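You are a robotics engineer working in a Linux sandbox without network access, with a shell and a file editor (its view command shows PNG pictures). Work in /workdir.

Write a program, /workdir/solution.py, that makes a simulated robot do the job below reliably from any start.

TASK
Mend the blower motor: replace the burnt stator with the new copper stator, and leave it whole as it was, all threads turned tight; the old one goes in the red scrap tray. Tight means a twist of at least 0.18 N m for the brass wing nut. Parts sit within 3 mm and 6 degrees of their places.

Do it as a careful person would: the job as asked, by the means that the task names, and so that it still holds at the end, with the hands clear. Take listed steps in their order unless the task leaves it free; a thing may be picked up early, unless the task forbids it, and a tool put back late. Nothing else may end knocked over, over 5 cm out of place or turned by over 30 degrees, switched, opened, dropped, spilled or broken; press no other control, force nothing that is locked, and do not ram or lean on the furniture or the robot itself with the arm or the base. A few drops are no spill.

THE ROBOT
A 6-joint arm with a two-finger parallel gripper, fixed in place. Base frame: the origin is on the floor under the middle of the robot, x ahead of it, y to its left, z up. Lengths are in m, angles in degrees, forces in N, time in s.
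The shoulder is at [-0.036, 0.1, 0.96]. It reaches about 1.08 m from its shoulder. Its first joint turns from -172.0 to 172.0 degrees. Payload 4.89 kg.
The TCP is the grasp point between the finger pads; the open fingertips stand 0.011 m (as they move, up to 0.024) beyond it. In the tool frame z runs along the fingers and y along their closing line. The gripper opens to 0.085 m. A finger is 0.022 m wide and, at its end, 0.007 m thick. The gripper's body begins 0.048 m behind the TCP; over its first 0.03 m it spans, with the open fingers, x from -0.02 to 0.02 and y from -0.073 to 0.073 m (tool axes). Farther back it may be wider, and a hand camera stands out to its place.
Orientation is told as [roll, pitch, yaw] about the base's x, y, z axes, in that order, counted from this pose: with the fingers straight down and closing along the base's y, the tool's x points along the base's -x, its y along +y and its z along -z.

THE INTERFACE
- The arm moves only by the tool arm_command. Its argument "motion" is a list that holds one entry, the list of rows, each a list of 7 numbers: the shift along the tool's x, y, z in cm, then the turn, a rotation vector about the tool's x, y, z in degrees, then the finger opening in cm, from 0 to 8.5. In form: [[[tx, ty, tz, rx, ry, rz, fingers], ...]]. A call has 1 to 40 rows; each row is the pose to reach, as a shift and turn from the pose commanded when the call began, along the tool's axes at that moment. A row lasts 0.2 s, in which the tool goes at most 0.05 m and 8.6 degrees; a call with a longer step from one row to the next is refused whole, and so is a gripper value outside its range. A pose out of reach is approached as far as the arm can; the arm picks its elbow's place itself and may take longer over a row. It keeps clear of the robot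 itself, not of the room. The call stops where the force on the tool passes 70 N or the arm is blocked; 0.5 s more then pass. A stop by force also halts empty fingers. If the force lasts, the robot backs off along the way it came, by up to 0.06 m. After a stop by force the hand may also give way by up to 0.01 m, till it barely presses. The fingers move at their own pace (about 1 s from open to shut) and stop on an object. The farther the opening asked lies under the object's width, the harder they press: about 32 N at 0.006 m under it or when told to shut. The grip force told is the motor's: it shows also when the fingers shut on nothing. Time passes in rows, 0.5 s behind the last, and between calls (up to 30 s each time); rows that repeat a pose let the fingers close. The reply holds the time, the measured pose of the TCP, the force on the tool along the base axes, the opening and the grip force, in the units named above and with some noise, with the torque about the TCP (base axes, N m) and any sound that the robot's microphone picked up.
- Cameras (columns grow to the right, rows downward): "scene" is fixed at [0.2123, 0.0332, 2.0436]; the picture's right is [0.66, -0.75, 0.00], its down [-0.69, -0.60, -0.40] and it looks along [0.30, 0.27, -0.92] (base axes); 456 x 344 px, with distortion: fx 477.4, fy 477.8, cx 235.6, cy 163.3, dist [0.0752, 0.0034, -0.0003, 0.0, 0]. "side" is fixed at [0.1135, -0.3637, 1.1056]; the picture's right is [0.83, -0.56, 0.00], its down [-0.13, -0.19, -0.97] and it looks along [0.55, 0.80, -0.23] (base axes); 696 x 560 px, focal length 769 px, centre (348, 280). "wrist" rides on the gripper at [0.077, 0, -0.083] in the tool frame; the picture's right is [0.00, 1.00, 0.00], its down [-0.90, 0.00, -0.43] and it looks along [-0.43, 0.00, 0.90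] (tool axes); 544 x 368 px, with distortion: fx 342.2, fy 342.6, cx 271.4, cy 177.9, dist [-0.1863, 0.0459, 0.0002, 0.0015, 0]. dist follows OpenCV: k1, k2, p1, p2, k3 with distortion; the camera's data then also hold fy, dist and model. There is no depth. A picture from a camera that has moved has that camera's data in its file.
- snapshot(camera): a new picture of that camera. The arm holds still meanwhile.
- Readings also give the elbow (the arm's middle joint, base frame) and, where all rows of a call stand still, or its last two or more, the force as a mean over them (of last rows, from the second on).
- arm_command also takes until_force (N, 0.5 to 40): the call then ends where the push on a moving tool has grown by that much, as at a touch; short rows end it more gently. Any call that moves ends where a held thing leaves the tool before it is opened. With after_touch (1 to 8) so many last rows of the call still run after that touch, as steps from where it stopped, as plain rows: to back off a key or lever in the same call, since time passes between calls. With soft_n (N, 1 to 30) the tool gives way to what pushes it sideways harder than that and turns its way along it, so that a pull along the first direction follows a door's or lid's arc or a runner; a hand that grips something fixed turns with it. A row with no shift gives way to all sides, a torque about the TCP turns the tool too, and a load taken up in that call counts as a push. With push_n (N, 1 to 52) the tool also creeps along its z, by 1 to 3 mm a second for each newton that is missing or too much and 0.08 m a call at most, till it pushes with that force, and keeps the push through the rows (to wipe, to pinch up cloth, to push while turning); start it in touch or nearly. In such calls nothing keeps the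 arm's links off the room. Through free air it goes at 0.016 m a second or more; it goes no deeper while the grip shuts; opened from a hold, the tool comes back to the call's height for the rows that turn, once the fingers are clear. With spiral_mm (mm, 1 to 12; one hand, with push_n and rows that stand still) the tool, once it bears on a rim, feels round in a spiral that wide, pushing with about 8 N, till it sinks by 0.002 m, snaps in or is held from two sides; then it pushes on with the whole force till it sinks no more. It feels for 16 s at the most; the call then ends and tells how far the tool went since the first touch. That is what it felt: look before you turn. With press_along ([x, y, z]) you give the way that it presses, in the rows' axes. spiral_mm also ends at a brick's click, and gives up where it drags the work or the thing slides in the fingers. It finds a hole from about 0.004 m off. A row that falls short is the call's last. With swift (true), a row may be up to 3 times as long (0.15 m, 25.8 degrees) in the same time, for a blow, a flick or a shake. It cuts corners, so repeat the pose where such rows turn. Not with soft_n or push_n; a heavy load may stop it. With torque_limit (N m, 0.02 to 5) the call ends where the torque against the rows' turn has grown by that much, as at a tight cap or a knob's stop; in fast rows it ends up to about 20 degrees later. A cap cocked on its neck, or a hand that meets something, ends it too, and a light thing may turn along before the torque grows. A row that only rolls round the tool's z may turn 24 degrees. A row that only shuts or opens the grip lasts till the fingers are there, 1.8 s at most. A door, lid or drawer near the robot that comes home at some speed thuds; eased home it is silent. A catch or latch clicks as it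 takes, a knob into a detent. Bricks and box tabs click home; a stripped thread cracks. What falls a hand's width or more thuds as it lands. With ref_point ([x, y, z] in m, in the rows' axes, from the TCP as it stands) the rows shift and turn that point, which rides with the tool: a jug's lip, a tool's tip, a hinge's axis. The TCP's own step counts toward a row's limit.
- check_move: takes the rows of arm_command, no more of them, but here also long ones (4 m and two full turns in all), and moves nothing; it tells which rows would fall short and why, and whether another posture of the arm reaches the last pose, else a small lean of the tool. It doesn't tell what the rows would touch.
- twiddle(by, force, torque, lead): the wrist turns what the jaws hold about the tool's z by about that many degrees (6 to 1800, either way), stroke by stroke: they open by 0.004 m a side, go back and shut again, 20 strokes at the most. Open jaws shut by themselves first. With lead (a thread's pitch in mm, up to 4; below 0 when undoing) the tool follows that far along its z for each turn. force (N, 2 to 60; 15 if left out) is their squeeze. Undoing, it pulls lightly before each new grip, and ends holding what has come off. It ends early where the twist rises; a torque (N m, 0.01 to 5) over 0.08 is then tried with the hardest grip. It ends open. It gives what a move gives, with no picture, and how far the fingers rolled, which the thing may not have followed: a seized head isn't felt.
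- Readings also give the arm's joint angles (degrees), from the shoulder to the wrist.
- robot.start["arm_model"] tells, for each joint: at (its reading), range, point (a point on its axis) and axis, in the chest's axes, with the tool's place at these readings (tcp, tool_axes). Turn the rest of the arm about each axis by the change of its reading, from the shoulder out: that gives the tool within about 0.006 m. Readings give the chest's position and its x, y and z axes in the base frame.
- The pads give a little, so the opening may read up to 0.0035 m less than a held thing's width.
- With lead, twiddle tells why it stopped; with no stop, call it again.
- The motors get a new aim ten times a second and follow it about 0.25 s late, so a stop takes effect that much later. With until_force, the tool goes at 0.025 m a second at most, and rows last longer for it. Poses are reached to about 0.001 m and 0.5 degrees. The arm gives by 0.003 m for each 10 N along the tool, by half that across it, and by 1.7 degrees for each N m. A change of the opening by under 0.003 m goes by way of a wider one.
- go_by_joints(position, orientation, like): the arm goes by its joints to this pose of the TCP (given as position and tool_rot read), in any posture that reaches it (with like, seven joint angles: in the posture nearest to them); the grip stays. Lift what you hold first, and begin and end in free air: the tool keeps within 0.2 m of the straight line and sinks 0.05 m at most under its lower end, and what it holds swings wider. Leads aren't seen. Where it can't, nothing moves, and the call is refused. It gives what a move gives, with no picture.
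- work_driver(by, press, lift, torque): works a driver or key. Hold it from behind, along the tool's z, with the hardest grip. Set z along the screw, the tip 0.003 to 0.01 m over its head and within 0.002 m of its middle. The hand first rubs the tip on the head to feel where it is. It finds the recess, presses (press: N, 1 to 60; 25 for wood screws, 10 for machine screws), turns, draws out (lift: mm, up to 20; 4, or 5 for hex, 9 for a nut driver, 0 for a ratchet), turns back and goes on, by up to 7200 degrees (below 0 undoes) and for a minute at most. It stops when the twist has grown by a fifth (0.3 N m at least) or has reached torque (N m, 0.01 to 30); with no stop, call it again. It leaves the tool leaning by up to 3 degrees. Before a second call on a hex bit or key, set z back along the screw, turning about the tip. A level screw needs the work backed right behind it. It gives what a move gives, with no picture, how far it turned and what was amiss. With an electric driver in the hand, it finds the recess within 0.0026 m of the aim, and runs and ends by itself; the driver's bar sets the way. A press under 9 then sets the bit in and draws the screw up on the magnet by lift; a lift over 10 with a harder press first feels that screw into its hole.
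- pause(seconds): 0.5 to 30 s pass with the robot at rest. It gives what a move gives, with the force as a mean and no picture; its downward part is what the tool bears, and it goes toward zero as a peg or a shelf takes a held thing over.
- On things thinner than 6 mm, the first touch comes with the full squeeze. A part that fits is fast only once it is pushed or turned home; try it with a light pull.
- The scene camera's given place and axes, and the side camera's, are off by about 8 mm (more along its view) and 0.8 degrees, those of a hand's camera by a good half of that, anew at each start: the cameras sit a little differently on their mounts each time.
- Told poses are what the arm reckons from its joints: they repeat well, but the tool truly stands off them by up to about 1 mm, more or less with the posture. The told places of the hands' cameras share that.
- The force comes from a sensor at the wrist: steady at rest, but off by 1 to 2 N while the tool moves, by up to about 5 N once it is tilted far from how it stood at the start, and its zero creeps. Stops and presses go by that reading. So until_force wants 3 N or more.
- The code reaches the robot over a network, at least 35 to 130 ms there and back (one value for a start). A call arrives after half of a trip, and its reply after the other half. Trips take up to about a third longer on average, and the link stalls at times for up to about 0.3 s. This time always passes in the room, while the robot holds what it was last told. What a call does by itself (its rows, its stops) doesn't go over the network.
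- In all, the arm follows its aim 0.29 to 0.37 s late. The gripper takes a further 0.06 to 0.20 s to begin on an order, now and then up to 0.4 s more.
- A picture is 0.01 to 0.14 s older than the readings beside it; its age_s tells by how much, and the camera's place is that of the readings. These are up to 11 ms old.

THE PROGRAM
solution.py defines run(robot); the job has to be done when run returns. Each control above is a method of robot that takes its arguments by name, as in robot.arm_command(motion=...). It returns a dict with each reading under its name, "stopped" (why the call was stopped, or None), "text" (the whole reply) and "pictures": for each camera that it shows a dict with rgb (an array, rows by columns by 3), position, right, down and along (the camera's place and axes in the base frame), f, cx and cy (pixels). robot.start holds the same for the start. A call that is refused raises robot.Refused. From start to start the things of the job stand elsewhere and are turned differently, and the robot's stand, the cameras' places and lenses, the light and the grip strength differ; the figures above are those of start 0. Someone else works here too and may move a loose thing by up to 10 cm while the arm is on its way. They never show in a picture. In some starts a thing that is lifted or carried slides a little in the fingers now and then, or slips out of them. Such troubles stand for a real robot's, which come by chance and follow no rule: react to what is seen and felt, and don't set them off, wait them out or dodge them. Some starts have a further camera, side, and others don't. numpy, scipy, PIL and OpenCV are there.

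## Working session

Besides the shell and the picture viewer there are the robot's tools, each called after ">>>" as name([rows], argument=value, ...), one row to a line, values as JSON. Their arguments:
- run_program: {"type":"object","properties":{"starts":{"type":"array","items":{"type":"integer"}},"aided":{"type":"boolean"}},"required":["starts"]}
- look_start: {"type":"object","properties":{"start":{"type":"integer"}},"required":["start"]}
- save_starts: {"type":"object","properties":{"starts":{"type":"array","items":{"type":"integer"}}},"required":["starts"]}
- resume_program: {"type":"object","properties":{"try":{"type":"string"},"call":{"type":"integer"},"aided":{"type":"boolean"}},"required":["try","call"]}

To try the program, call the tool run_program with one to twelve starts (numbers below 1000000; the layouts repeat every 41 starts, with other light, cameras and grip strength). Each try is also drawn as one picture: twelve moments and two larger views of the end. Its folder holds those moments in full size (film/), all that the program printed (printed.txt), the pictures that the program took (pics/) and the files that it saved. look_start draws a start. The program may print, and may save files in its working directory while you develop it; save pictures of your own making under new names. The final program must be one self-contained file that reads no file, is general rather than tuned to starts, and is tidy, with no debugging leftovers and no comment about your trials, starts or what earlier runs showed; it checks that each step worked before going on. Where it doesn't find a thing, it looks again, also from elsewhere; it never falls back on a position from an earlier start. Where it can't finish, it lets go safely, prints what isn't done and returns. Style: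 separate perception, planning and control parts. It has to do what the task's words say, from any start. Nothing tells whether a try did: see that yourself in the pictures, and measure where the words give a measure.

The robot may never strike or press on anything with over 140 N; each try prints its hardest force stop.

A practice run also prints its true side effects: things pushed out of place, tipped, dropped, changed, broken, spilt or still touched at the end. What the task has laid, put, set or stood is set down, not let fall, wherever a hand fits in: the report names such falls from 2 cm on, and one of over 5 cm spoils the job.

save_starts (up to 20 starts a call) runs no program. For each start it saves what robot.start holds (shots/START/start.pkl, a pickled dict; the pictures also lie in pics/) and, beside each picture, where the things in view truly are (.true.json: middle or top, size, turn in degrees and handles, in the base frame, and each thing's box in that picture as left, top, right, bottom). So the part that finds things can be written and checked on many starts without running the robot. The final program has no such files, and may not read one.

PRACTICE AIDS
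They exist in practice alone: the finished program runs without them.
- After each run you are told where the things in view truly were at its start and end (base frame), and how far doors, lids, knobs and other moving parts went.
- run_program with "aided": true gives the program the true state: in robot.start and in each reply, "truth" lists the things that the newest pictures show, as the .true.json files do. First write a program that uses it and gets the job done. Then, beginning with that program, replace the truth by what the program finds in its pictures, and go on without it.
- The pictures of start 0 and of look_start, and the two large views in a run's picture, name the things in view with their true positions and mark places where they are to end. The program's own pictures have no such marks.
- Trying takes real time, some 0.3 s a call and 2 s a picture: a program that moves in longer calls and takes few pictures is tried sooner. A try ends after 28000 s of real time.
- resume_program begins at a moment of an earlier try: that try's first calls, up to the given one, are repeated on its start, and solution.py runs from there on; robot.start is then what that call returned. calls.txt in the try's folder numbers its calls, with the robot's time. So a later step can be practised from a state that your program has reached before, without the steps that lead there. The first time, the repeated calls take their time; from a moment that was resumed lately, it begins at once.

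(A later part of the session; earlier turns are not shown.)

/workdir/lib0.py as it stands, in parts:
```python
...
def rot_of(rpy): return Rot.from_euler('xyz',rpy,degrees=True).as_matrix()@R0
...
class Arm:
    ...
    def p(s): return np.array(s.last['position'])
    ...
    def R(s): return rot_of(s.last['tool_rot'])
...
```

>>> run_program(starts=[2,5,10,13,17,19,22,25], aided=true)

```text
start 2: the program ran to its end; ended at 144 s after 119 calls; force stops 0; side effects: none; picture: runs/016_start2/film.png
truly, at the start (base frame, m): new copper stator middle [0.596, 0.375, 0.754], turned -154.0 degrees; motor rotor middle [0.68, 0.53, 0.818], turned -90.0 degrees; motor end shield middle [0.68, 0.53, 0.821], turned -90.0 degrees; brass wing nut middle [0.68, 0.577, 0.837], turned -90.0 degrees; brass wing nut middle [0.68, 0.483, 0.837], turned -90.0 degrees; burnt stator middle [0.68, 0.53, 0.797], turned -90.0 degrees; motor scrap top [0.672, 0.239, 0.739], turned -89.0 degrees; red scrap tray middle [0.672, 0.239, 0.749], turned -89.0 degrees
truly, at the end (base frame, m): new copper stator middle [0.56, 0.511, 0.754], turned -142.0 degrees; motor rotor middle [0.68, 0.53, 0.818], turned -90.0 degrees; motor end shield middle [0.68, 0.53, 0.821], turned -90.0 degrees; brass wing nut middle [0.68, 0.577, 0.837], turned -90.0 degrees; brass wing nut middle [0.68, 0.483, 0.837], turned -90.0 degrees; burnt stator middle [0.68, 0.53, 0.797], turned -90.0 degrees; motor scrap top [0.672, 0.239, 0.739], turned -89.0 degrees; rotor block middle [0.765, 0.695, 0.747], turned -90.0 degrees; red scrap tray middle [0.672, 0.239, 0.749], turned -89.0 degrees; blower motor leaflet middle [0.929, 0.533, 0.868], turned -88.0 degrees

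start 5: the program ran to its end; ended at 155 s after 124 calls; force stops 0; side effects: none; picture: runs/016_start5/film.png
truly, at the start (base frame, m): new copper stator middle [0.268, -0.771, 0.754], turned -176.0 degrees; motor rotor middle [0.38, -0.73, 0.818], turned 180.0 degrees; motor end shield middle [0.38, -0.73, 0.821], turned -180.0 degrees; brass wing nut middle [0.427, -0.73, 0.837], turned -180.0 degrees; brass wing nut middle [0.333, -0.73, 0.837], turned -180.0 degrees; burnt stator middle [0.38, -0.73, 0.797], turned -180.0 degrees; motor scrap top [0.14, -0.708, 0.739], turned -169.0 degrees
truly, at the end (base frame, m): new copper stator middle [0.359, -0.61, 0.754], turned 95.0 degrees; motor rotor middle [0.38, -0.73, 0.818], turned 180.0 degrees; motor end shield middle [0.38, -0.73, 0.821], turned -180.0 degrees; brass wing nut middle [0.427, -0.73, 0.837], turned -180.0 degrees; brass wing nut middle [0.333, -0.73, 0.837], turned -180.0 degrees; burnt stator middle [0.38, -0.73, 0.797], turned -180.0 degrees; motor scrap top [0.14, -0.708, 0.739], turned -169.0 degrees; red scrap tray middle [0.14, -0.708, 0.749], turned -169.0 degrees; rotor block middle [0.545, -0.815, 0.747], turned -180.0 degrees; blower motor leaflet middle [0.259, -0.934, 0.868], turned 177.0 degrees

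start 10: the program ran to its end; ended at 144 s after 120 calls; force stops 0; side effects: none; picture: runs/016_start10/film.png
truly, at the start (base frame, m): new copper stator middle [0.708, 0.459, 0.754], turned -168.0 degrees; motor rotor middle [0.68, 0.58, 0.818], turned -90.0 degrees; motor end shield middle [0.68, 0.58, 0.821], turned -90.0 degrees; brass wing nut middle [0.68, 0.627, 0.837], turned -90.0 degrees; brass wing nut middle [0.68, 0.533, 0.837], turned -90.0 degrees; burnt stator middle [0.68, 0.58, 0.797], turned -90.0 degrees; motor scrap top [0.577, 0.337, 0.739], turned -81.0 degrees
truly, at the end (base frame, m): new copper stator middle [0.575, 0.575, 0.754], turned 103.0 degrees; motor rotor middle [0.68, 0.58, 0.818], turned -90.0 degrees; motor end shield middle [0.68, 0.58, 0.821], turned -90.0 degrees; brass wing nut middle [0.68, 0.627, 0.837], turned -90.0 degrees; brass wing nut middle [0.68, 0.533, 0.837], turned -90.0 degrees; burnt stator middle [0.68, 0.58, 0.797], turned -90.0 degrees; motor scrap top [0.577, 0.337, 0.739], turned -81.0 degrees; red scrap tray middle [0.577, 0.337, 0.749], turned -81.0 degrees; rotor block middle [0.765, 0.745, 0.747], turned -90.0 degrees; blower motor leaflet middle [0.923, 0.626, 0.868], turned -91.0 degrees

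start 13: the program ran to its end; ended at 152 s after 122 calls; force stops 0; side effects: none; picture: runs/016_start13/film.png
truly, at the start (base frame, m): new copper stator middle [0.859, 0.296, 0.754], turned 93.0 degrees; motor rotor middle [0.78, 0.43, 0.818], turned -90.0 degrees; motor end shield middle [0.78, 0.43, 0.821], turned -90.0 degrees; brass wing nut middle [0.78, 0.477, 0.837], turned -90.0 degrees; brass wing nut middle [0.78, 0.383, 0.837], turned -90.0 degrees; burnt stator middle [0.78, 0.43, 0.797], turned -90.0 degrees; motor scrap top [0.663, 0.24, 0.739], turned -75.0 degrees; red lead middle [0.679, -0.205, 0.738]; green lead middle [0.68, -0.065, 0.738]; red plug middle [0.777, -0.179, 0.741], turned -90.0 degrees; red plug middle [0.777, -0.231, 0.741], turned -90.0 degrees; green plug middle [0.777, -0.091, 0.741], turned -90.0 degrees; green plug middle [0.777, -0.039, 0.741], turned -90.0 degrees
truly, at the end (base frame, m): new copper stator middle [0.66, 0.41, 0.754], turned 6.0 degrees; motor rotor middle [0.78, 0.43, 0.818], turned -90.0 degrees; motor end shield middle [0.78, 0.43, 0.821], turned -90.0 degrees; brass wing nut middle [0.78, 0.477, 0.837], turned -90.0 degrees; brass wing nut middle [0.78, 0.383, 0.837], turned -90.0 degrees; burnt stator middle [0.78, 0.43, 0.797], turned -90.0 degrees; motor scrap top [0.663, 0.24, 0.739], turned -75.0 degrees; red scrap tray middle [0.663, 0.24, 0.749], turned -75.0 degrees; rotor block middle [0.865, 0.595, 0.747], turned -90.0 degrees; blower motor leaflet middle [1.031, 0.512, 0.868], turned -93.0 degrees

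start 17: the program ran to its end; ended at 148 s after 125 calls; force stops 0; side effects: none; picture: runs/016_start17/film.png
truly, at the start (base frame, m): new copper stator middle [0.603, 0.293, 0.754], turned 122.0 degrees; motor rotor middle [0.68, 0.43, 0.818], turned -90.0 degrees; motor end shield middle [0.68, 0.43, 0.821], turned -90.0 degrees; brass wing nut middle [0.68, 0.477, 0.837], turned -90.0 degrees; brass wing nut middle [0.68, 0.383, 0.837], turned -90.0 degrees; burnt stator middle [0.68, 0.43, 0.797], turned -90.0 degrees; motor scrap top [0.737, 0.254, 0.739], turned -97.0 degrees
truly, at the end (base frame, m): new copper stator middle [0.56, 0.41, 0.754], turned 126.0 degrees; motor rotor middle [0.68, 0.43, 0.818], turned -90.0 degrees; motor end shield middle [0.68, 0.43, 0.821], turned -90.0 degrees; brass wing nut middle [0.68, 0.477, 0.837], turned -90.0 degrees; brass wing nut middle [0.68, 0.383, 0.837], turned -90.0 degrees; burnt stator middle [0.68, 0.43, 0.797], turned -90.0 degrees; motor scrap top [0.737, 0.254, 0.739], turned -97.0 degrees; red scrap tray middle [0.737, 0.254, 0.749], turned -97.0 degrees; rotor block middle [0.765, 0.595, 0.747], turned -90.0 degrees; blower motor leaflet middle [0.924, 0.418, 0.868], turned -89.0 degrees

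start 19: the program crashed; ended at 140 s after 111 calls; force stops 0; side effects: motor stator on the floor; picture: runs/016_start19/film.png
truly, at the start (base frame, m): new copper stator middle [0.663, 0.347, 0.754], turned 33.0 degrees; motor rotor middle [0.68, 0.48, 0.818], turned -90.0 degrees; motor end shield middle [0.68, 0.48, 0.821], turned -90.0 degrees; brass wing nut middle [0.68, 0.527, 0.837], turned -90.0 degrees; brass wing nut middle [0.68, 0.433, 0.837], turned -90.0 degrees; burnt stator middle [0.68, 0.48, 0.797], turned -90.0 degrees; motor scrap top [0.629, 0.198, 0.739], turned -101.0 degrees; red scrap tray middle [0.629, 0.198, 0.749], turned -101.0 degrees
truly, at the end (base frame, m): new copper stator middle [-1.328, 2.344, 0.036], turned -47.0 degrees; motor rotor middle [0.68, 0.48, 0.818], turned -90.0 degrees; motor end shield middle [0.68, 0.48, 0.821], turned -90.0 degrees; brass wing nut middle [0.68, 0.527, 0.837], turned -90.0 degrees; brass wing nut middle [0.68, 0.433, 0.837], turned -90.0 degrees; burnt stator middle [0.68, 0.48, 0.797], turned -90.0 degrees; motor scrap top [0.629, 0.198, 0.739], turned -101.0 degrees; rotor block middle [0.765, 0.645, 0.747], turned -90.0 degrees; blower motor leaflet middle [0.934, 0.522, 0.868], turned -90.0 degrees; red scrap tray middle [0.629, 0.198, 0.749], turned -101.0 degrees
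Traceback (most recent call last):
  File "solution.py", line 63, in run
    a.move([*s[:2],0.92],yaw,grip=8.5); s=st(); print('stator',k,tr(a.last,'copper'),file=log)
    ~~~~~~^^^^^^^^^^^^^^^^^^^^^^^^^^^^
  File "solution.py", line 42, in move
    return s.cmd(rows,**k)
           ~~~~~^^^^^^^^^^
  File "solution.py", line 24, in cmd
    s.last=s.r.arm_command(motion=[[list(map(float,r)) for r in rows]],**k); s.grip=rows[-1][6]
           ~~~~~~~~~~~~~~~^^^^^^^^^^^^^^^^^^^^^^^^^^^^^^^^^^^^^^^^^^^^^^^^^
Refused: the rows must be a list of 1 to 40 entries

start 22: the program ran to its end; ended at 140 s after 116 calls; force stops 0; side effects: none; picture: runs/016_start22/film.png
truly, at the start (base frame, m): new copper stator middle [0.695, 0.343, 0.754], turned -116.0 degrees; motor rotor middle [0.73, 0.48, 0.818], turned -90.0 degrees; motor end shield middle [0.73, 0.48, 0.821], turned -90.0 degrees; brass wing nut middle [0.73, 0.527, 0.837], turned -90.0 degrees; brass wing nut middle [0.73, 0.433, 0.837], turned -90.0 degrees; burnt stator middle [0.73, 0.48, 0.797], turned -90.0 degrees; motor scrap top [0.72, 0.187, 0.739], turned -85.0 degrees
truly, at the end (base frame, m): new copper stator middle [0.61, 0.461, 0.754], turned 157.0 degrees; motor rotor middle [0.73, 0.48, 0.818], turned -90.0 degrees; motor end shield middle [0.73, 0.48, 0.821], turned -90.0 degrees; brass wing nut middle [0.73, 0.527, 0.837], turned -90.0 degrees; brass wing nut middle [0.73, 0.433, 0.837], turned -90.0 degrees; burnt stator middle [0.73, 0.48, 0.797], turned -90.0 degrees; motor scrap top [0.72, 0.187, 0.739], turned -85.0 degrees; rotor block middle [0.815, 0.645, 0.747], turned -90.0 degrees; red scrap tray middle [0.72, 0.187, 0.749], turned -85.0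 degrees; blower motor leaflet middle [0.966, 0.465, 0.868], turned -90.0 degrees

start 25: the program ran to its end; ended at 131 s after 89 calls; force stops 0; side effects: none; picture: runs/016_start25/film.png
truly, at the start (base frame, m): new copper stator middle [0.738, 0.452, 0.754], turned -139.0 degrees; motor rotor middle [0.68, 0.58, 0.818], turned -90.0 degrees; motor end shield middle [0.68, 0.58, 0.821], turned -90.0 degrees; brass wing nut middle [0.68, 0.627, 0.837], turned -90.0 degrees; brass wing nut middle [0.68, 0.533, 0.837], turned -90.0 degrees; burnt stator middle [0.68, 0.58, 0.797], turned -90.0 degrees; motor scrap top [0.581, 0.307, 0.739], turned -115.0 degrees; green lead middle [0.58, 0.085, 0.738]; green plug middle [0.677, 0.111, 0.741], turned -90.0 degrees; green plug middle [0.677, 0.059, 0.741], turned -90.0 degrees; red lead middle [0.579, -0.055, 0.738]; red scrap tray middle [0.581, 0.307, 0.749], turned -115.0 degrees; red plug middle [0.677, -0.029, 0.741], turned -90.0 degrees; red plug middle [0.677, -0.081, 0.741], turned -90.0 degrees
truly, at the end (base frame, m): new copper stator middle [0.625, 0.75, 0.754], turned -111.0 degrees; motor rotor middle [0.68, 0.58, 0.818], turned -90.0 degrees; motor end shield middle [0.68, 0.58, 0.821], turned -90.0 degrees; brass wing nut middle [0.68, 0.627, 0.837], turned -90.0 degrees; brass wing nut middle [0.68, 0.533, 0.837], turned -90.0 degrees; burnt stator middle [0.68, 0.58, 0.797], turned -90.0 degrees; motor scrap top [0.581, 0.307, 0.739], turned -115.0 degrees; rotor block middle [0.765, 0.745, 0.747], turned -90.0 degrees; blower motor leaflet middle [0.939, 0.554, 0.868], turned -89.0 degrees
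```

```bash
cd /workdir; for d in runs/016_*; do echo == $d; awk '/^stator/{s=$0; n++; next} {if(s){print s; s=""} print} END{print n" lifts"}' $d/log.txt | cut -c1-150 | head -24; done
```

```text
== runs/016_start10
stator 0 [([0.708, 0.459, 0.754], -168.0, 0)]
  up 2.1 0.8001 [ 6.  1. 32.] (-168.0, 0) 0.0623 0.1 -0.5  
  after 3.6 0.8005 [ 6.  1. 32.] (-168.0, 0) 0.0 25.4 -0.1  
stator 7 [([0.559, 0.68, 0.754], 102.0, 0)]
  over 6.3 0.8997 [ -5.  -7. 123.] (103.0, 2) 0.0641 0.9 -0.3  
  after 7.9 0.8998 [-16. -16. 132.] (103.0, 0) 0.0 25.4 0.0  
8 lifts
== runs/016_start13
stator 0 [([0.859, 0.296, 0.754], 93.0, 0)]
  up 5.8 0.9002 [-12.  -5. 132.] (96.0, 0) 0.0 13.2 0.2 stopped in row 4: the held thing left the tool; th 
  after 7.3 0.9003 [-12.  -5. 132.] (96.0, 0) 0.0 26.0 -0.1  
8 lifts
== runs/016_start17
stator 3 [([0.561, 0.531, 0.754], 122.0, 0)]
  low 8.2 0.7963 [34. 14. 28.] (126.0, 0) 0.0 21.4 5.4 stopped in row 3: the held thing left the tool; th 
  after 9.7 0.7963 [34. 14. 28.] (126.0, 0) 0.0 31.5 4.7  
8 lifts
== runs/016_start19
stator 6 [([0.559, 0.459, 0.754], -57.0, 0)]
  low 8.5 0.7851 [ 812. -129.  705.] (-126.0, 11) 0.0192 1.2 0.7 stopped in row 3: the held thing left the tool; th 
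  after 10.1 0.7852 [1292. -683.  734.] (117.0, 88) 0.0 24.0 0.5  
7 lifts
== runs/016_start2
stator 1 [([0.559, 0.632, 0.754], -153.0, 0)]
  up 1.1 0.7759 [ 0. -1.  5.] (-143.0, 0) 0.0333 24.9 0.2 stopped in row 1: the held thing left the tool; th 
  after 2.6 0.776 [ 0. -1.  6.] (-143.0, 0) 0.0333 24.8 -0.1  
8 lifts
== runs/016_start22
stator 1 [([0.61, 0.581, 0.754], 154.0, 0)]
  up 0.9 0.7796 [ 1. -1. 11.] (157.0, 0) 0.0 22.7 0.1  
  after 2.4 0.7798 [ 1. -0. 12.] (157.0, 0) 0.0 23.1 -0.3  
stator 3 [([0.611, 0.58, 0.754], 157.0, 0)]
  up 4.0 0.8399 [-0.  0. 72.] (157.0, 0) 0.0 13.4 0.1 stopped in row 2: the held thing left the tool; th 
  after 5.5 0.8399 [-0.  0. 72.] (157.0, 0) 0.0 23.8 -0.2  
stator 6 [([0.61, 0.46, 0.754], 157.0, 0)]
  over 7.0 0.8998 [  1.   2. 132.] (157.0, 0) 0.0 12.4 0.3 stopped in row 3: the held thing left the tool; th 
  after 8.5 0.8999 [  1.   2. 132.] (157.0, 0) 0.0 24.0 -0.1  
8 lifts
== runs/016_start25
stator 1 [([0.56, 0.68, 0.754], 131.0, 0)]
  up 0.9 0.7802 [-0.  0. 12.] (121.0, 0) 0.0 27.2 0.1  
  after 2.5 0.7799 [-0.  0. 12.] (121.0, 0) 0.0 26.7 -0.3  
stator 2 [([0.617, 0.751, 0.754], 121.0, 0)]
  up 1.0 0.775 [ 0. -0.  4.] (140.0, 0) 0.0333 18.3 0.3 stopped in row 1: the held thing left the tool; th 
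  after 2.6 0.7753 [ 0. -0.  4.] (140.0, 0) 0.0333 18.1 0.2  
stator 3 [([0.616, 0.753, 0.754], 140.0, 0)]
  up 1.1 0.7758 [-1. -0.  5.] (162.0, 0) 0.0333 18.5 0.5 stopped in row 1: the held thing left the tool; th 
  after 2.7 0.7761 [-1. -0.  6.] (162.0, 0) 0.0333 18.8 1.2  
stator 4 [([0.617, 0.753, 0.754], 162.0, 0)]
  up 0.9 0.7803 [ 0. -1. 10.] (-177.0, 0) 0.0333 18.4 -0.3  
  after 2.5 0.7803 [ 0. -1. 10.] (-177.0, 0) 0.0333 18.5 -0.3  
stator 5 [([0.617, 0.754, 0.754], -177.0, 0)]
  up 0.9 0.7772 [-1. -0.  6.] (-153.0, 0) 0.0328 19.5 0.0  
  after 2.5 0.7779 [-1. -0.  6.] (-153.0, 0) 0.0328 19.4 -0.1  
stator 6 [([0.618, 0.754, 0.754], -153.0, 0)]
  up 1.1 0.7753 [-0. -1.  6.] (-131.0, 0) 0.0335 18.2 0.1 stopped in row 1: the held thing left the tool; th 
  after 2.7 0.7757 [-0. -1.  6.] (-131.0, 0) 0.0335 18.3 0.5  
stator 7 [([0.62, 0.753, 0.754], -131.0, 0)]
  up 1.1 0.7763 [-1. -0.  5.] (-111.0, 0) 0.0325 19.2 0.3 stopped in row 1: the held thing left the tool; th 
  after 2.7 0.7764 [-1. -0.  5.] (-111.0, 0) 0.0325 19.2 0.1  
8 lifts
== runs/016_start5
stator 0 [([0.268, -0.771, 0.754], -176.0, 0)]
  over 8.2 0.9003 [1. 2. 0.] (95.0, 0) 0.073 37.3 -4.5  
8 lifts
```

```bash
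cd /workdir
cat > geo.py <<'E'
import numpy as np, cv2, pickle
from scipy.spatial.transform import Rotation as Rot
from scipy.optimize import least_squares
from lib0 import rot_of
class Cam:
    def __init__(s,pic):
        s.rgb=pic['rgb']; s.p=np.array(pic['position'],float); R=np.array([pic['right'],pic['down'],pic['along']],float).T
        u,_,vt=np.linalg.svd(R); s.R=u@vt
        s.K=np.array([[pic['f'],0,pic['cx']],[0,pic.get('fy',pic['f']),pic['cy']],[0,0,1.]]); s.D=np.array(pic.get('dist',np.zeros(5)),float)
    def corr(s,x):
        import copy; c=copy.copy(s); c.p=s.p+s.R@x[:3]; c.R=s.R@Rot.from_rotvec(x[3:6]).as_matrix(); return c
    def proj(s,P):
        q=(np.atleast_2d(P)-s.p)@s.R; x,y=q[:,0]/q[:,2],q[:,1]/q[:,2]; r=x*x+y*y; k1,k2,p1,p2,k3=s.D
        g=1+r*(k1+r*(k2+r*k3))
        return np.stack([(x*g+2*p1*x*y+p2*(r+2*x*x))*s.K[0,0]+s.K[0,2],(y*g+p1*(r+2*y*y)+2*p2*x*y)*s.K[1,1]+s.K[1,2]],1)
    def ray(s,uv):
        n=cv2.undistortPointsIter(np.array(uv,float).reshape(-1,1,2),s.K,s.D,None,None,(3,30,1e-9)).reshape(-1,2)
        return np.c_[n,np.ones(len(n))]@s.R.T
    def plane(s,uv,z):
        d=s.ray(uv); return s.p+d*((z-s.p[2])/d[:,2])[:,None]
    def top(s,c,z,half,res):
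        g=np.arange(-half,half,res); X,Y=np.meshgrid(c[0]+g,c[1]+g); P=np.stack([X.ravel(),Y.ravel(),np.full(X.size,z)],1)
        m=s.proj(P).astype(np.float32).reshape(*X.shape,2)
        return cv2.remap(s.rgb,m,None,cv2.INTER_LINEAR)
def load(f):
    d=pickle.load(open(f,'rb')); c=Cam(list(d['pictures'].values())[0]); c.d=d; return c
def blob(cam,P,r,dark):
    # centroid of a disc near P on its plane
    for it in range(3):
        res=r/20; im=cv2.cvtColor(cam.top(P,P[2],1.6*r,res),cv2.COLOR_RGB2GRAY).astype(float)
        g=np.arange(-1.6*r,1.6*r,res); X,Y=np.meshgrid(g,g); rr=np.hypot(X,Y)
        a,b=np.median(im[rr<0.6*r]),np.median(im[(rr>1.3*r)&(rr<1.6*r)])
        if (b-a if dark else a-b)<25: return None
        w=np.clip(((im-b)/(a-b)-0.25)*2,0,1)*(rr<1.5*r)
        P=P+np.array([(w*X).sum()/w.sum(),(w*Y).sum()/w.sum(),0])
    return cam.proj(P)[0],np.sqrt(w.sum()*res*res/np.pi)
E
cat > cal0.py <<'E'
from geo import *
cams=[load(f'runs/008_start0/cal{i}.pkl') for i in range(7)]
c=np.array([0.68,0.43])
import glob
ims=[]
for k in cams[:3]:
    ims.append(np.hstack([k.top(c,0.829,0.09,0.0006),k.top(c,0.742,0.09,0.0006)]))
cv2.imwrite('v/a.png',np.hstack(ims)[:,:,::-1])
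k=cams[0]; a=k.d['arm']; R=rot_of(a['tool_rot']); print(R.T@(k.p-a['position']),R.T@k.R)
E
python3 cal0.py
```

```text
[ 0.0769  0.0001 -0.0832] [[ 1.02510884e-03 -9.03360086e-01 -4.28881690e-01]
 [ 9.99998896e-01  1.38753355e-03 -5.32395594e-04]
 [ 1.07603266e-03 -4.28880670e-01  9.03360511e-01]]
```

View /workdir/v/a.png

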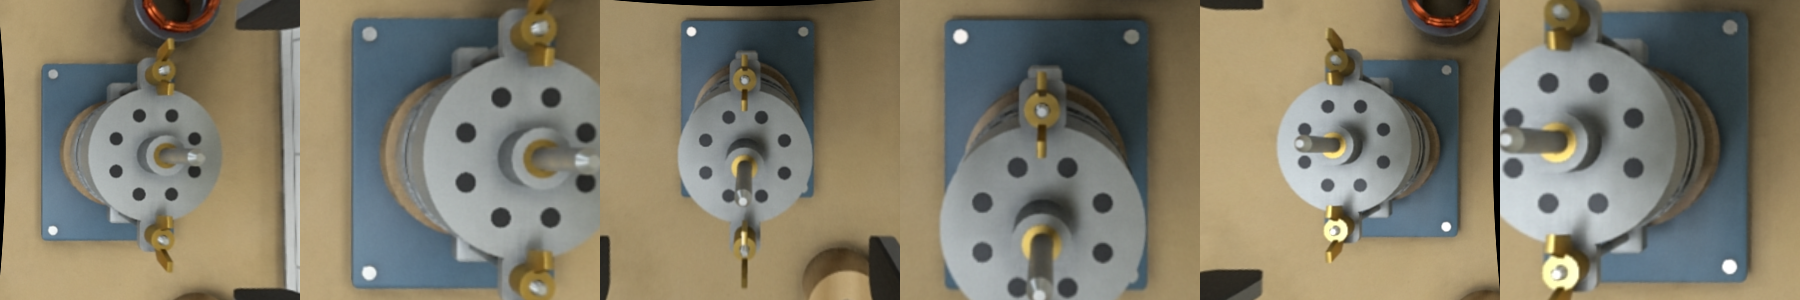

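```bash
cd /workdir; ls; cat lib0.py; cat geo.py; cat cal0.py
```

```text
cal0.py
ex1.py
ex10.py
ex11.py
ex2.py
ex3.py
ex4.py
ex5.py
ex6.py
ex7.py
ex8.py
ex9.py
geo.py
lib0.py
pics
reach.py
runs
sheet.py
shots
solution.py
start0
tab.py
v
import numpy as np, cv2, pickle, math
from scipy.spatial.transform import Rotation as Rot
R0=np.diag([-1.,1.,-1.])
def rot_of(rpy): return Rot.from_euler('xyz',rpy,degrees=True).as_matrix()@R0
def rpy_of(R): return Rot.from_matrix(R@R0).as_euler('xyz',degrees=True)
def tr(l,name):
    return [(t['centre'],t.get('yaw'),t.get('tilt')) for t in l.get('truth',[]) if name in t['name'] and 'centre' in t]
class Arm:
    def __init__(s,robot,grip=None):
        s.r=robot; s.last=robot.start
        if 'position' not in s.last: s.last=robot.pause(seconds=0.5)
        s.grip=min(8.5,s.last['width']*100) if grip is None else grip; s.sync()
    def sync(s): s.P=s.p; s.Rc=s.R; s.yaw=s.last['tool_rot'][2]
    @property
    def p(s): return np.array(s.last['position'])
    @property
    def R(s): return rot_of(s.last['tool_rot'])
    def rep(s,tag='',name=None):
        l=s.last
        print(tag,'t',l['time_s'],'p',l['position'],'r',l['tool_rot'],'F',l['wrist_force'],'T',l['torque'],'w',l['width'],'ff',l['finger_force'],(l['stopped'] or '')[:60], tr(l,name) if name else '')
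    def extra(s):
        0 and print('  >>',[x for x in s.last['text'].split('\n') if x.split(':')[0] not in ('time_s','position','tool_rot','wrist_force','torque','width','finger_force','joint angles','elbow','chest position','chest axes',"joints allow a turn about the tool's z of")])
    def cmd(s,rows,**k):
        s.last=s.r.arm_command(motion=[[list(map(float,r)) for r in rows]],**k); s.grip=rows[-1][6]
        r=np.array(rows[-1],float); s.P=s.P+s.Rc@r[:3]/100; s.Rc=s.Rc@Rot.from_rotvec(r[3:6],degrees=True).as_matrix()
        if s.last['stopped'] or 'push_n' in k or 'soft_n' in k:
            s.P=s.p; s.Rc=s.R
        return s.last
    def move(s,p=None,yaw=None,grip=None,step=0.04,astep=8,hold=0,pitch=0,**k):
        p=s.P if p is None else np.array(p,float); yaw=s.yaw if yaw is None else yaw
        g=s.grip if grip is None else grip
        d=s.Rc.T@(p-s.P); Rn=Rot.from_euler('z',yaw,degrees=True).as_matrix()@rot_of([0,pitch,0])
        Rm=Rot.from_euler('z',s.yaw-yaw,degrees=True).as_matrix()@Rn
        tilt=Rot.from_matrix(s.Rc.T@Rm).as_rotvec(degrees=True)
        n=max(1,int(math.ceil(max(np.linalg.norm(d)/step,(abs(yaw-s.yaw)+np.linalg.norm(tilt))/astep))))
        rows=[]
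        for i in range(1,n+1):
            Ri=Rot.from_euler('z',(yaw-s.yaw)*i/n,degrees=True).as_matrix()@s.Rc@Rot.from_rotvec(tilt*i/n,degrees=True).as_matrix()
            rows.append(list(d*100*i/n)+list(Rot.from_matrix(s.Rc.T@Ri).as_rotvec(degrees=True))+[g])
        rows+= [rows[-1]]*hold
        s.yaw=yaw
        return s.cmd(rows,**k)
    def g(s,w): return s.cmd([[0,0,0,0,0,0,w]])
    def z(s,z,**k): return s.move([s.P[0],s.P[1],z],**k)
    def snap(s,cam,name):
        r=s.r.snapshot(camera=cam); r["arm"]={k:v for k,v in s.last.items() if k!="pictures"}
        pickle.dump(r,open(f'{name}.pkl','wb'))
        return r
import numpy as np, cv2, pickle
from scipy.spatial.transform import Rotation as Rot
from scipy.optimize import least_squares
from lib0 import rot_of
class Cam:
    def __init__(s,pic):
        s.rgb=pic['rgb']; s.p=np.array(pic['position'],float); R=np.array([pic['right'],pic['down'],pic['along']],float).T
        u,_,vt=np.linalg.svd(R); s.R=u@vt
        s.K=np.array([[pic['f'],0,pic['cx']],[0,pic.get('fy',pic['f']),pic['cy']],[0,0,1.]]); s.D=np.array(pic.get('dist',np.zeros(5)),float)
    def corr(s,x):
        import copy; c=copy.copy(s); c.p=s.p+s.R@x[:3]; c.R=s.R@Rot.from_rotvec(x[3:6]).as_matrix(); return c
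    def proj(s,P):
        q=(np.atleast_2d(P)-s.p)@s.R; x,y=q[:,0]/q[:,2],q[:,1]/q[:,2]; r=x*x+y*y; k1,k2,p1,p2,k3=s.D
        g=1+r*(k1+r*(k2+r*k3))
        return np.stack([(x*g+2*p1*x*y+p2*(r+2*x*x))*s.K[0,0]+s.K[0,2],(y*g+p1*(r+2*y*y)+2*p2*x*y)*s.K[1,1]+s.K[1,2]],1)
    def ray(s,uv):
        n=cv2.undistortPointsIter(np.array(uv,float).reshape(-1,1,2),s.K,s.D,None,None,(3,30,1e-9)).reshape(-1,2)
        return np.c_[n,np.ones(len(n))]@s.R.T
    def plane(s,uv,z):
        d=s.ray(uv); return s.p+d*((z-s.p[2])/d[:,2])[:,None]
    def top(s,c,z,half,res):
        g=np.arange(-half,half,res); X,Y=np.meshgrid(c[0]+g,c[1]+g); P=np.stack([X.ravel(),Y.ravel(),np.full(X.size,z)],1)
        m=s.proj(P).astype(np.float32).reshape(*X.shape,2)
        return cv2.remap(s.rgb,m,None,cv2.INTER_LINEAR)
def load(f):
    d=pickle.load(open(f,'rb')); c=Cam(list(d['pictures'].values())[0]); c.d=d; return c
def blob(cam,P,r,dark):
    # centroid of a disc near P on its plane
    for it in range(3):
        res=r/20; im=cv2.cvtColor(cam.top(P,P[2],1.6*r,res),cv2.COLOR_RGB2GRAY).astype(float)
        g=np.arange(-1.6*r,1.6*r,res); X,Y=np.meshgrid(g,g); rr=np.hypot(X,Y)
        a,b=np.median(im[rr<0.6*r]),np.median(im[(rr>1.3*r)&(rr<1.6*r)])
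        if (b-a if dark else a-b)<25: return None
        w=np.clip(((im-b)/(a-b)-0.25)*2,0,1)*(rr<1.5*r)
        P=P+np.array([(w*X).sum()/w.sum(),(w*Y).sum()/w.sum(),0])
    return cam.proj(P)[0],np.sqrt(w.sum()*res*res/np.pi)
from geo import *
cams=[load(f'runs/008_start0/cal{i}.pkl') for i in range(7)]
c=np.array([0.68,0.43])
import glob
ims=[]
for k in cams[:3]:
    ims.append(np.hstack([k.top(c,0.829,0.09,0.0006),k.top(c,0.742,0.09,0.0006)]))
cv2.imwrite('v/a.png',np.hstack(ims)[:,:,::-1])
k=cams[0]; a=k.d['arm']; R=rot_of(a['tool_rot']); print(R.T@(k.p-a['position']),R.T@k.R)
```

View /workdir/start0/pics/000_scene.png

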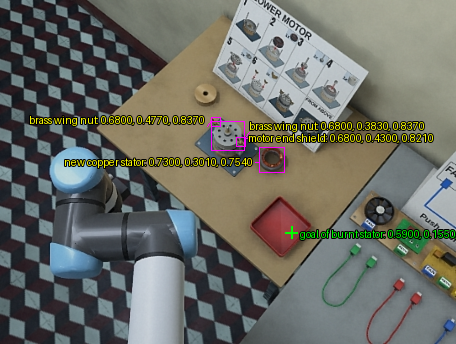

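View /workdir/start0/pics/000_side.png

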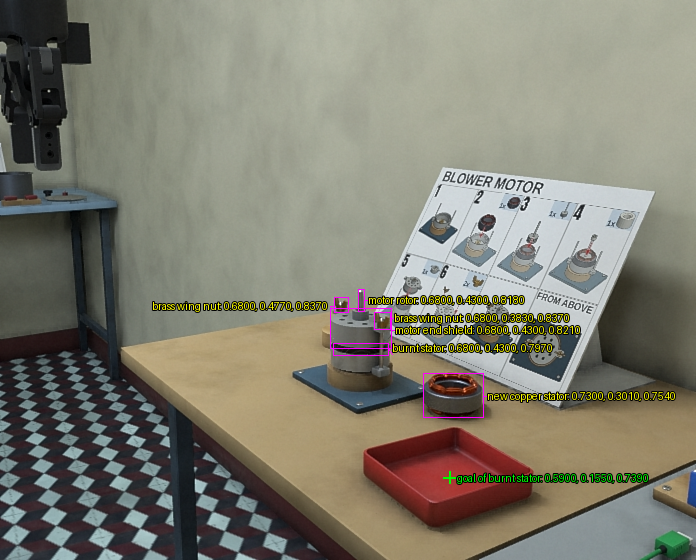

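```bash
cd /workdir; cat sheet.py; cat ex7.py; cat ex11.py; ls runs; ls runs/008_start0 runs/012_start0 runs/013_start0 runs/016_start2; cat shots/0/pics/000_scene.true.json | head -c 3000
```

```text
import sys,pickle,cv2,numpy as np
# usage: sheet.py out scale cols files...
out,sc,cols=sys.argv[1],float(sys.argv[2]),int(sys.argv[3]); ims=[]
for f in sys.argv[4:]:
    crop=None
    if '@' in f: f,c=f.split('@'); crop=list(map(int,c.split(',')))
    if f.endswith('.pkl'):
        d=pickle.load(open(f,'rb')); im=list(d['pictures'].values())[0]['rgb'][:,:,::-1]
    else: im=cv2.imread(f)
    if crop: im=im[crop[1]:crop[3],crop[0]:crop[2]]
    im=cv2.resize(im,None,fx=sc,fy=sc,interpolation=cv2.INTER_CUBIC if sc>=1 else cv2.INTER_AREA)
    cv2.putText(im,f.split('/')[-1][:-4],(3,14),0,0.5,(0,255,255),1); ims.append(im)
h=max(i.shape[0] for i in ims); w=max(i.shape[1] for i in ims)
ims=[cv2.copyMakeBorder(i,0,h-i.shape[0],0,w-i.shape[1],0) for i in ims]
while len(ims)%cols: ims.append(np.zeros_like(ims[0]))
cv2.imwrite(out,np.vstack([np.hstack(ims[i:i+cols]) for i in range(0,len(ims),cols)]))
def stroke_rows(dz0,sign,op=3.6):
    # shut, turn 180, open, turn back
    r=[[0,0,dz0,0,0,0,0]]
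    r+=[[0,0,dz0+sign*0.04*i/8,0,0,sign*22.5*i,0] for i in range(1,9)]
    r+=[r[-1]]
    r+=[r[-1][:6]+[op]]
    r+=[[0,0,dz0+sign*0.04,0,0,sign*22.5*i,op] for i in range(7,-1,-1)]
    r+=[r[-1]]
    return r
def run(robot):
    a=Arm(robot,0)
    a.move([0.58,0.50,0.90],90); a.z(0.77); a.z(0.755,until_force=3); a.rep('down','nut'); a.g(2.0); a.z(0.9); a.rep('','nut')
    n=np.array([0.68,0.477])
    a.move([*n,0.89],-90,grip=3.6); a.z(0.863)
    for i in range(6):
        a.cmd(stroke_rows(0,-1)+stroke_rows(-0.04,-1)); a.rep('2 strokes'); print(tr(a.last,'nut')[0])
    a.g(0); a.move([*n,a.P[2]+0.0004],90,astep=22.5); a.z(a.P[2]+0.002,hold=2); a.rep('pull')
    a.z(0.89); a.move([0.58,0.56,0.89],90); a.z(0.77); a.z(0.755,until_force=3); a.rep('down','nut'); a.g(2.0); a.z(0.9); a.rep('','nut')
    a.move([0.68,0.43,0.91],0,grip=4.5,hold=1); a.snap('wrist','a')
    a.z(0.8545,until_force=5); a.rep('at'); a.g(0); a.rep('shut'); a.snap('wrist','b')
    a.z(0.86,hold=2,step=0.003);a.rep('lift','shield')
    a.z(0.93,hold=2,step=0.01);a.rep('lift','shield'); a.snap('wrist','c'); a.snap('side','c2')
    a.move([0.62,0.65,0.93]); a.z(0.80); a.z(0.775,until_force=3); a.rep('down','shield'); a.g(4.5); a.z(0.9); a.rep('','shield')
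    a.move([0.68,0.43,0.91],0,grip=8.5,hold=1); a.snap('wrist','d'); a.snap('side','d2')
    a.move([0.72,0.43,0.90],0,pitch=25,hold=1); a.snap('wrist','e')
    a.move([0.62,0.43,0.90],0,pitch=-20,hold=1); a.z(0.84,pitch=-20,hold=1); a.snap('wrist','f')
    a.move([0.62,0.43,0.92],0); print(a.last['truth'])
def run(robot):
    a=Arm(robot); log=open('log.txt','w')
    T={t['name']:t for t in robot.start['truth']}
    c=np.array(T['motor end shield']['centre'][:2]); phi=T['motor end shield']['yaw']+90
    v=np.array([math.cos(math.radians(phi)),math.sin(math.radians(phi))]); u=np.array([-v[1],v[0]])
    b=np.array([0.06,0]); rad=(c-b)/np.linalg.norm(c-b); az=math.degrees(math.atan2(rad[1],rad[0]))
    def st(): return np.array(tr(a.last,'copper')[0][0])
    a.move([*(c-0.08*rad),0.98],az); a.snap('wrist','o'); a.snap('scene','sc'); a.g(8.4)
    spots=[c-0.12*v+0.10*u,c-0.12*v-0.02*u]
    for k in range(8):
        s=st(); r=s[:2]-c; yaw=math.degrees(math.atan2(r[1],r[0]))
        if (s[:2]-c)@v>0.06 and abs((s[:2]-c)@u)<0.08: yaw=phi
        elif (s[:2]-c)@v<-0.06: yaw=phi
        else: yaw=phi+90
        a.move([*s[:2],0.92],yaw,grip=8.5); s=st(); print('stator',k,tr(a.last,'copper'),file=log)
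        if tr(a.last,'copper')[0][2]%180>5: break
        a.move([*s[:2],0.86],yaw); a.snap('wrist',f's{k}'); a.z(0.768,step=0.02); a.g(0); r0=a.p-st(); t0=a.last['time_s']
        def rel(t):
            d=np.round((a.p-st()-r0)*1000)
            bad=np.abs(d).max()>1.5 or a.last['width']<0.071
            if bad: print(' ',t,round(a.last['time_s']-t0,1),a.last['position'][2],d,tr(a.last,'copper')[0][1:],a.last['width'],a.last['finger_force'],a.last['wrist_force'][2],(a.last['stopped'] or '')[:50],a.last.get('sound',''),file=log)
            return a.last['width']<0.055 or a.last['finger_force']<5
        lost=False
        for i,z in enumerate((0.78,0.80,0.84,0.90)):
            a.z(z,step=0.02)
            if rel('up'): lost=True; break
        if not lost:
            a.snap('wrist',f'h{k}')
            a.move([*spots[k%2],0.90],phi); lost=rel('over')
        if not lost: a.z(0.785); lost=rel('low')
        if not lost: a.z(0.755,until_force=4); rel('down')
        else: a.last=robot.pause(seconds=1); rel('after'); a.extra(); a.z(0.92)
        a.g(8.5); a.z(0.92)
002_start1
004_start0
005_start0
006_start0
007_start0
008_start0
009_start0
010_start0
011_start0
012_start0
013_start0
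014_start10
014_start13
014_start17
014_start2
014_start5
014_start8
015_start10
016_start10
016_start13
016_start17
016_start19
016_start2
016_start22
016_start25
016_start5
runs/008_start0:
b.pkl
c.pkl
c2.pkl
cal0.pkl
cal1.pkl
cal2.pkl
cal3.pkl
cal4.pkl
cal5.pkl
cal6.pkl
calls.txt
film
film.png
pics
printed.txt
solution.py

runs/012_start0:
a.pkl
b.pkl
c.pkl
c2.pkl
calls.txt
d.pkl
d2.pkl
e.pkl
f.pkl
film
film.png
pics
printed.txt
solution.py

runs/013_start0:
a.pkl
a2.pkl
b.pkl
c.pkl
c2.pkl
calls.txt
d.pkl
e.pkl
e2.pkl
film
film.png
pics
printed.txt
solution.py

runs/016_start2:
calls.txt
film
film.png
h0.pkl
h2.pkl
h3.pkl
h4.pkl
h5.pkl
h6.pkl
h7.pkl
log.txt
o.pkl
pics
printed.txt
s0.pkl
s1.pkl
s2.pkl
s3.pkl
s4.pkl
s5.pkl
s6.pkl
s7.pkl
sc.pkl
solution.py
{"time_s": 0.0, "things": [{"name": "new copper stator", "centre": [0.73, 0.301, 0.754], "size": [0.073, 0.073, 0.038], "yaw": -39.0, "tilt": 0, "foot_top_z": [0.735, 0.773], "box": [259, 147, 284, 172]}, {"name": "motor rotor", "centre": [0.68, 0.43, 0.818], "size": [0.043, 0.043, 0.102], "yaw": -90.0, "tilt": 0, "foot_top_z": [0.767, 0.869]}, {"name": "motor end shield", "centre": [0.68, 0.43, 0.821], "size": [0.114, 0.081, 0.039], "yaw": -90.0, "tilt": 0, "foot_top_z": [0.802, 0.841], "box": [211, 121, 244, 150]}, {"name": "brass wing nut", "centre": [0.68, 0.477, 0.837], "size": [0.03, 0.013, 0.017], "yaw": -90.0, "tilt": 0, "foot_top_z": [0.829, 0.846], "box": [211, 117, 220, 126]}, {"name": "brass wing nut", "centre": [0.68, 0.383, 0.837], "size": [0.03, 0.013, 0.017], "yaw": -90.0, "tilt": 0, "foot_top_z": [0.829, 0.846], "box": [236, 137, 245, 146]}, {"name": "burnt stator", "centre": [0.68, 0.43, 0.797], "size": [0.073, 0.073, 0.038], "yaw": -90.0, "tilt": 0, "foot_top_z": [0.778, 0.816]}, {"name": "motor scrap",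 "top": [0.59, 0.155, 0.739], "size": [0.119, 0.119], "yaw": -94.0}]}
```

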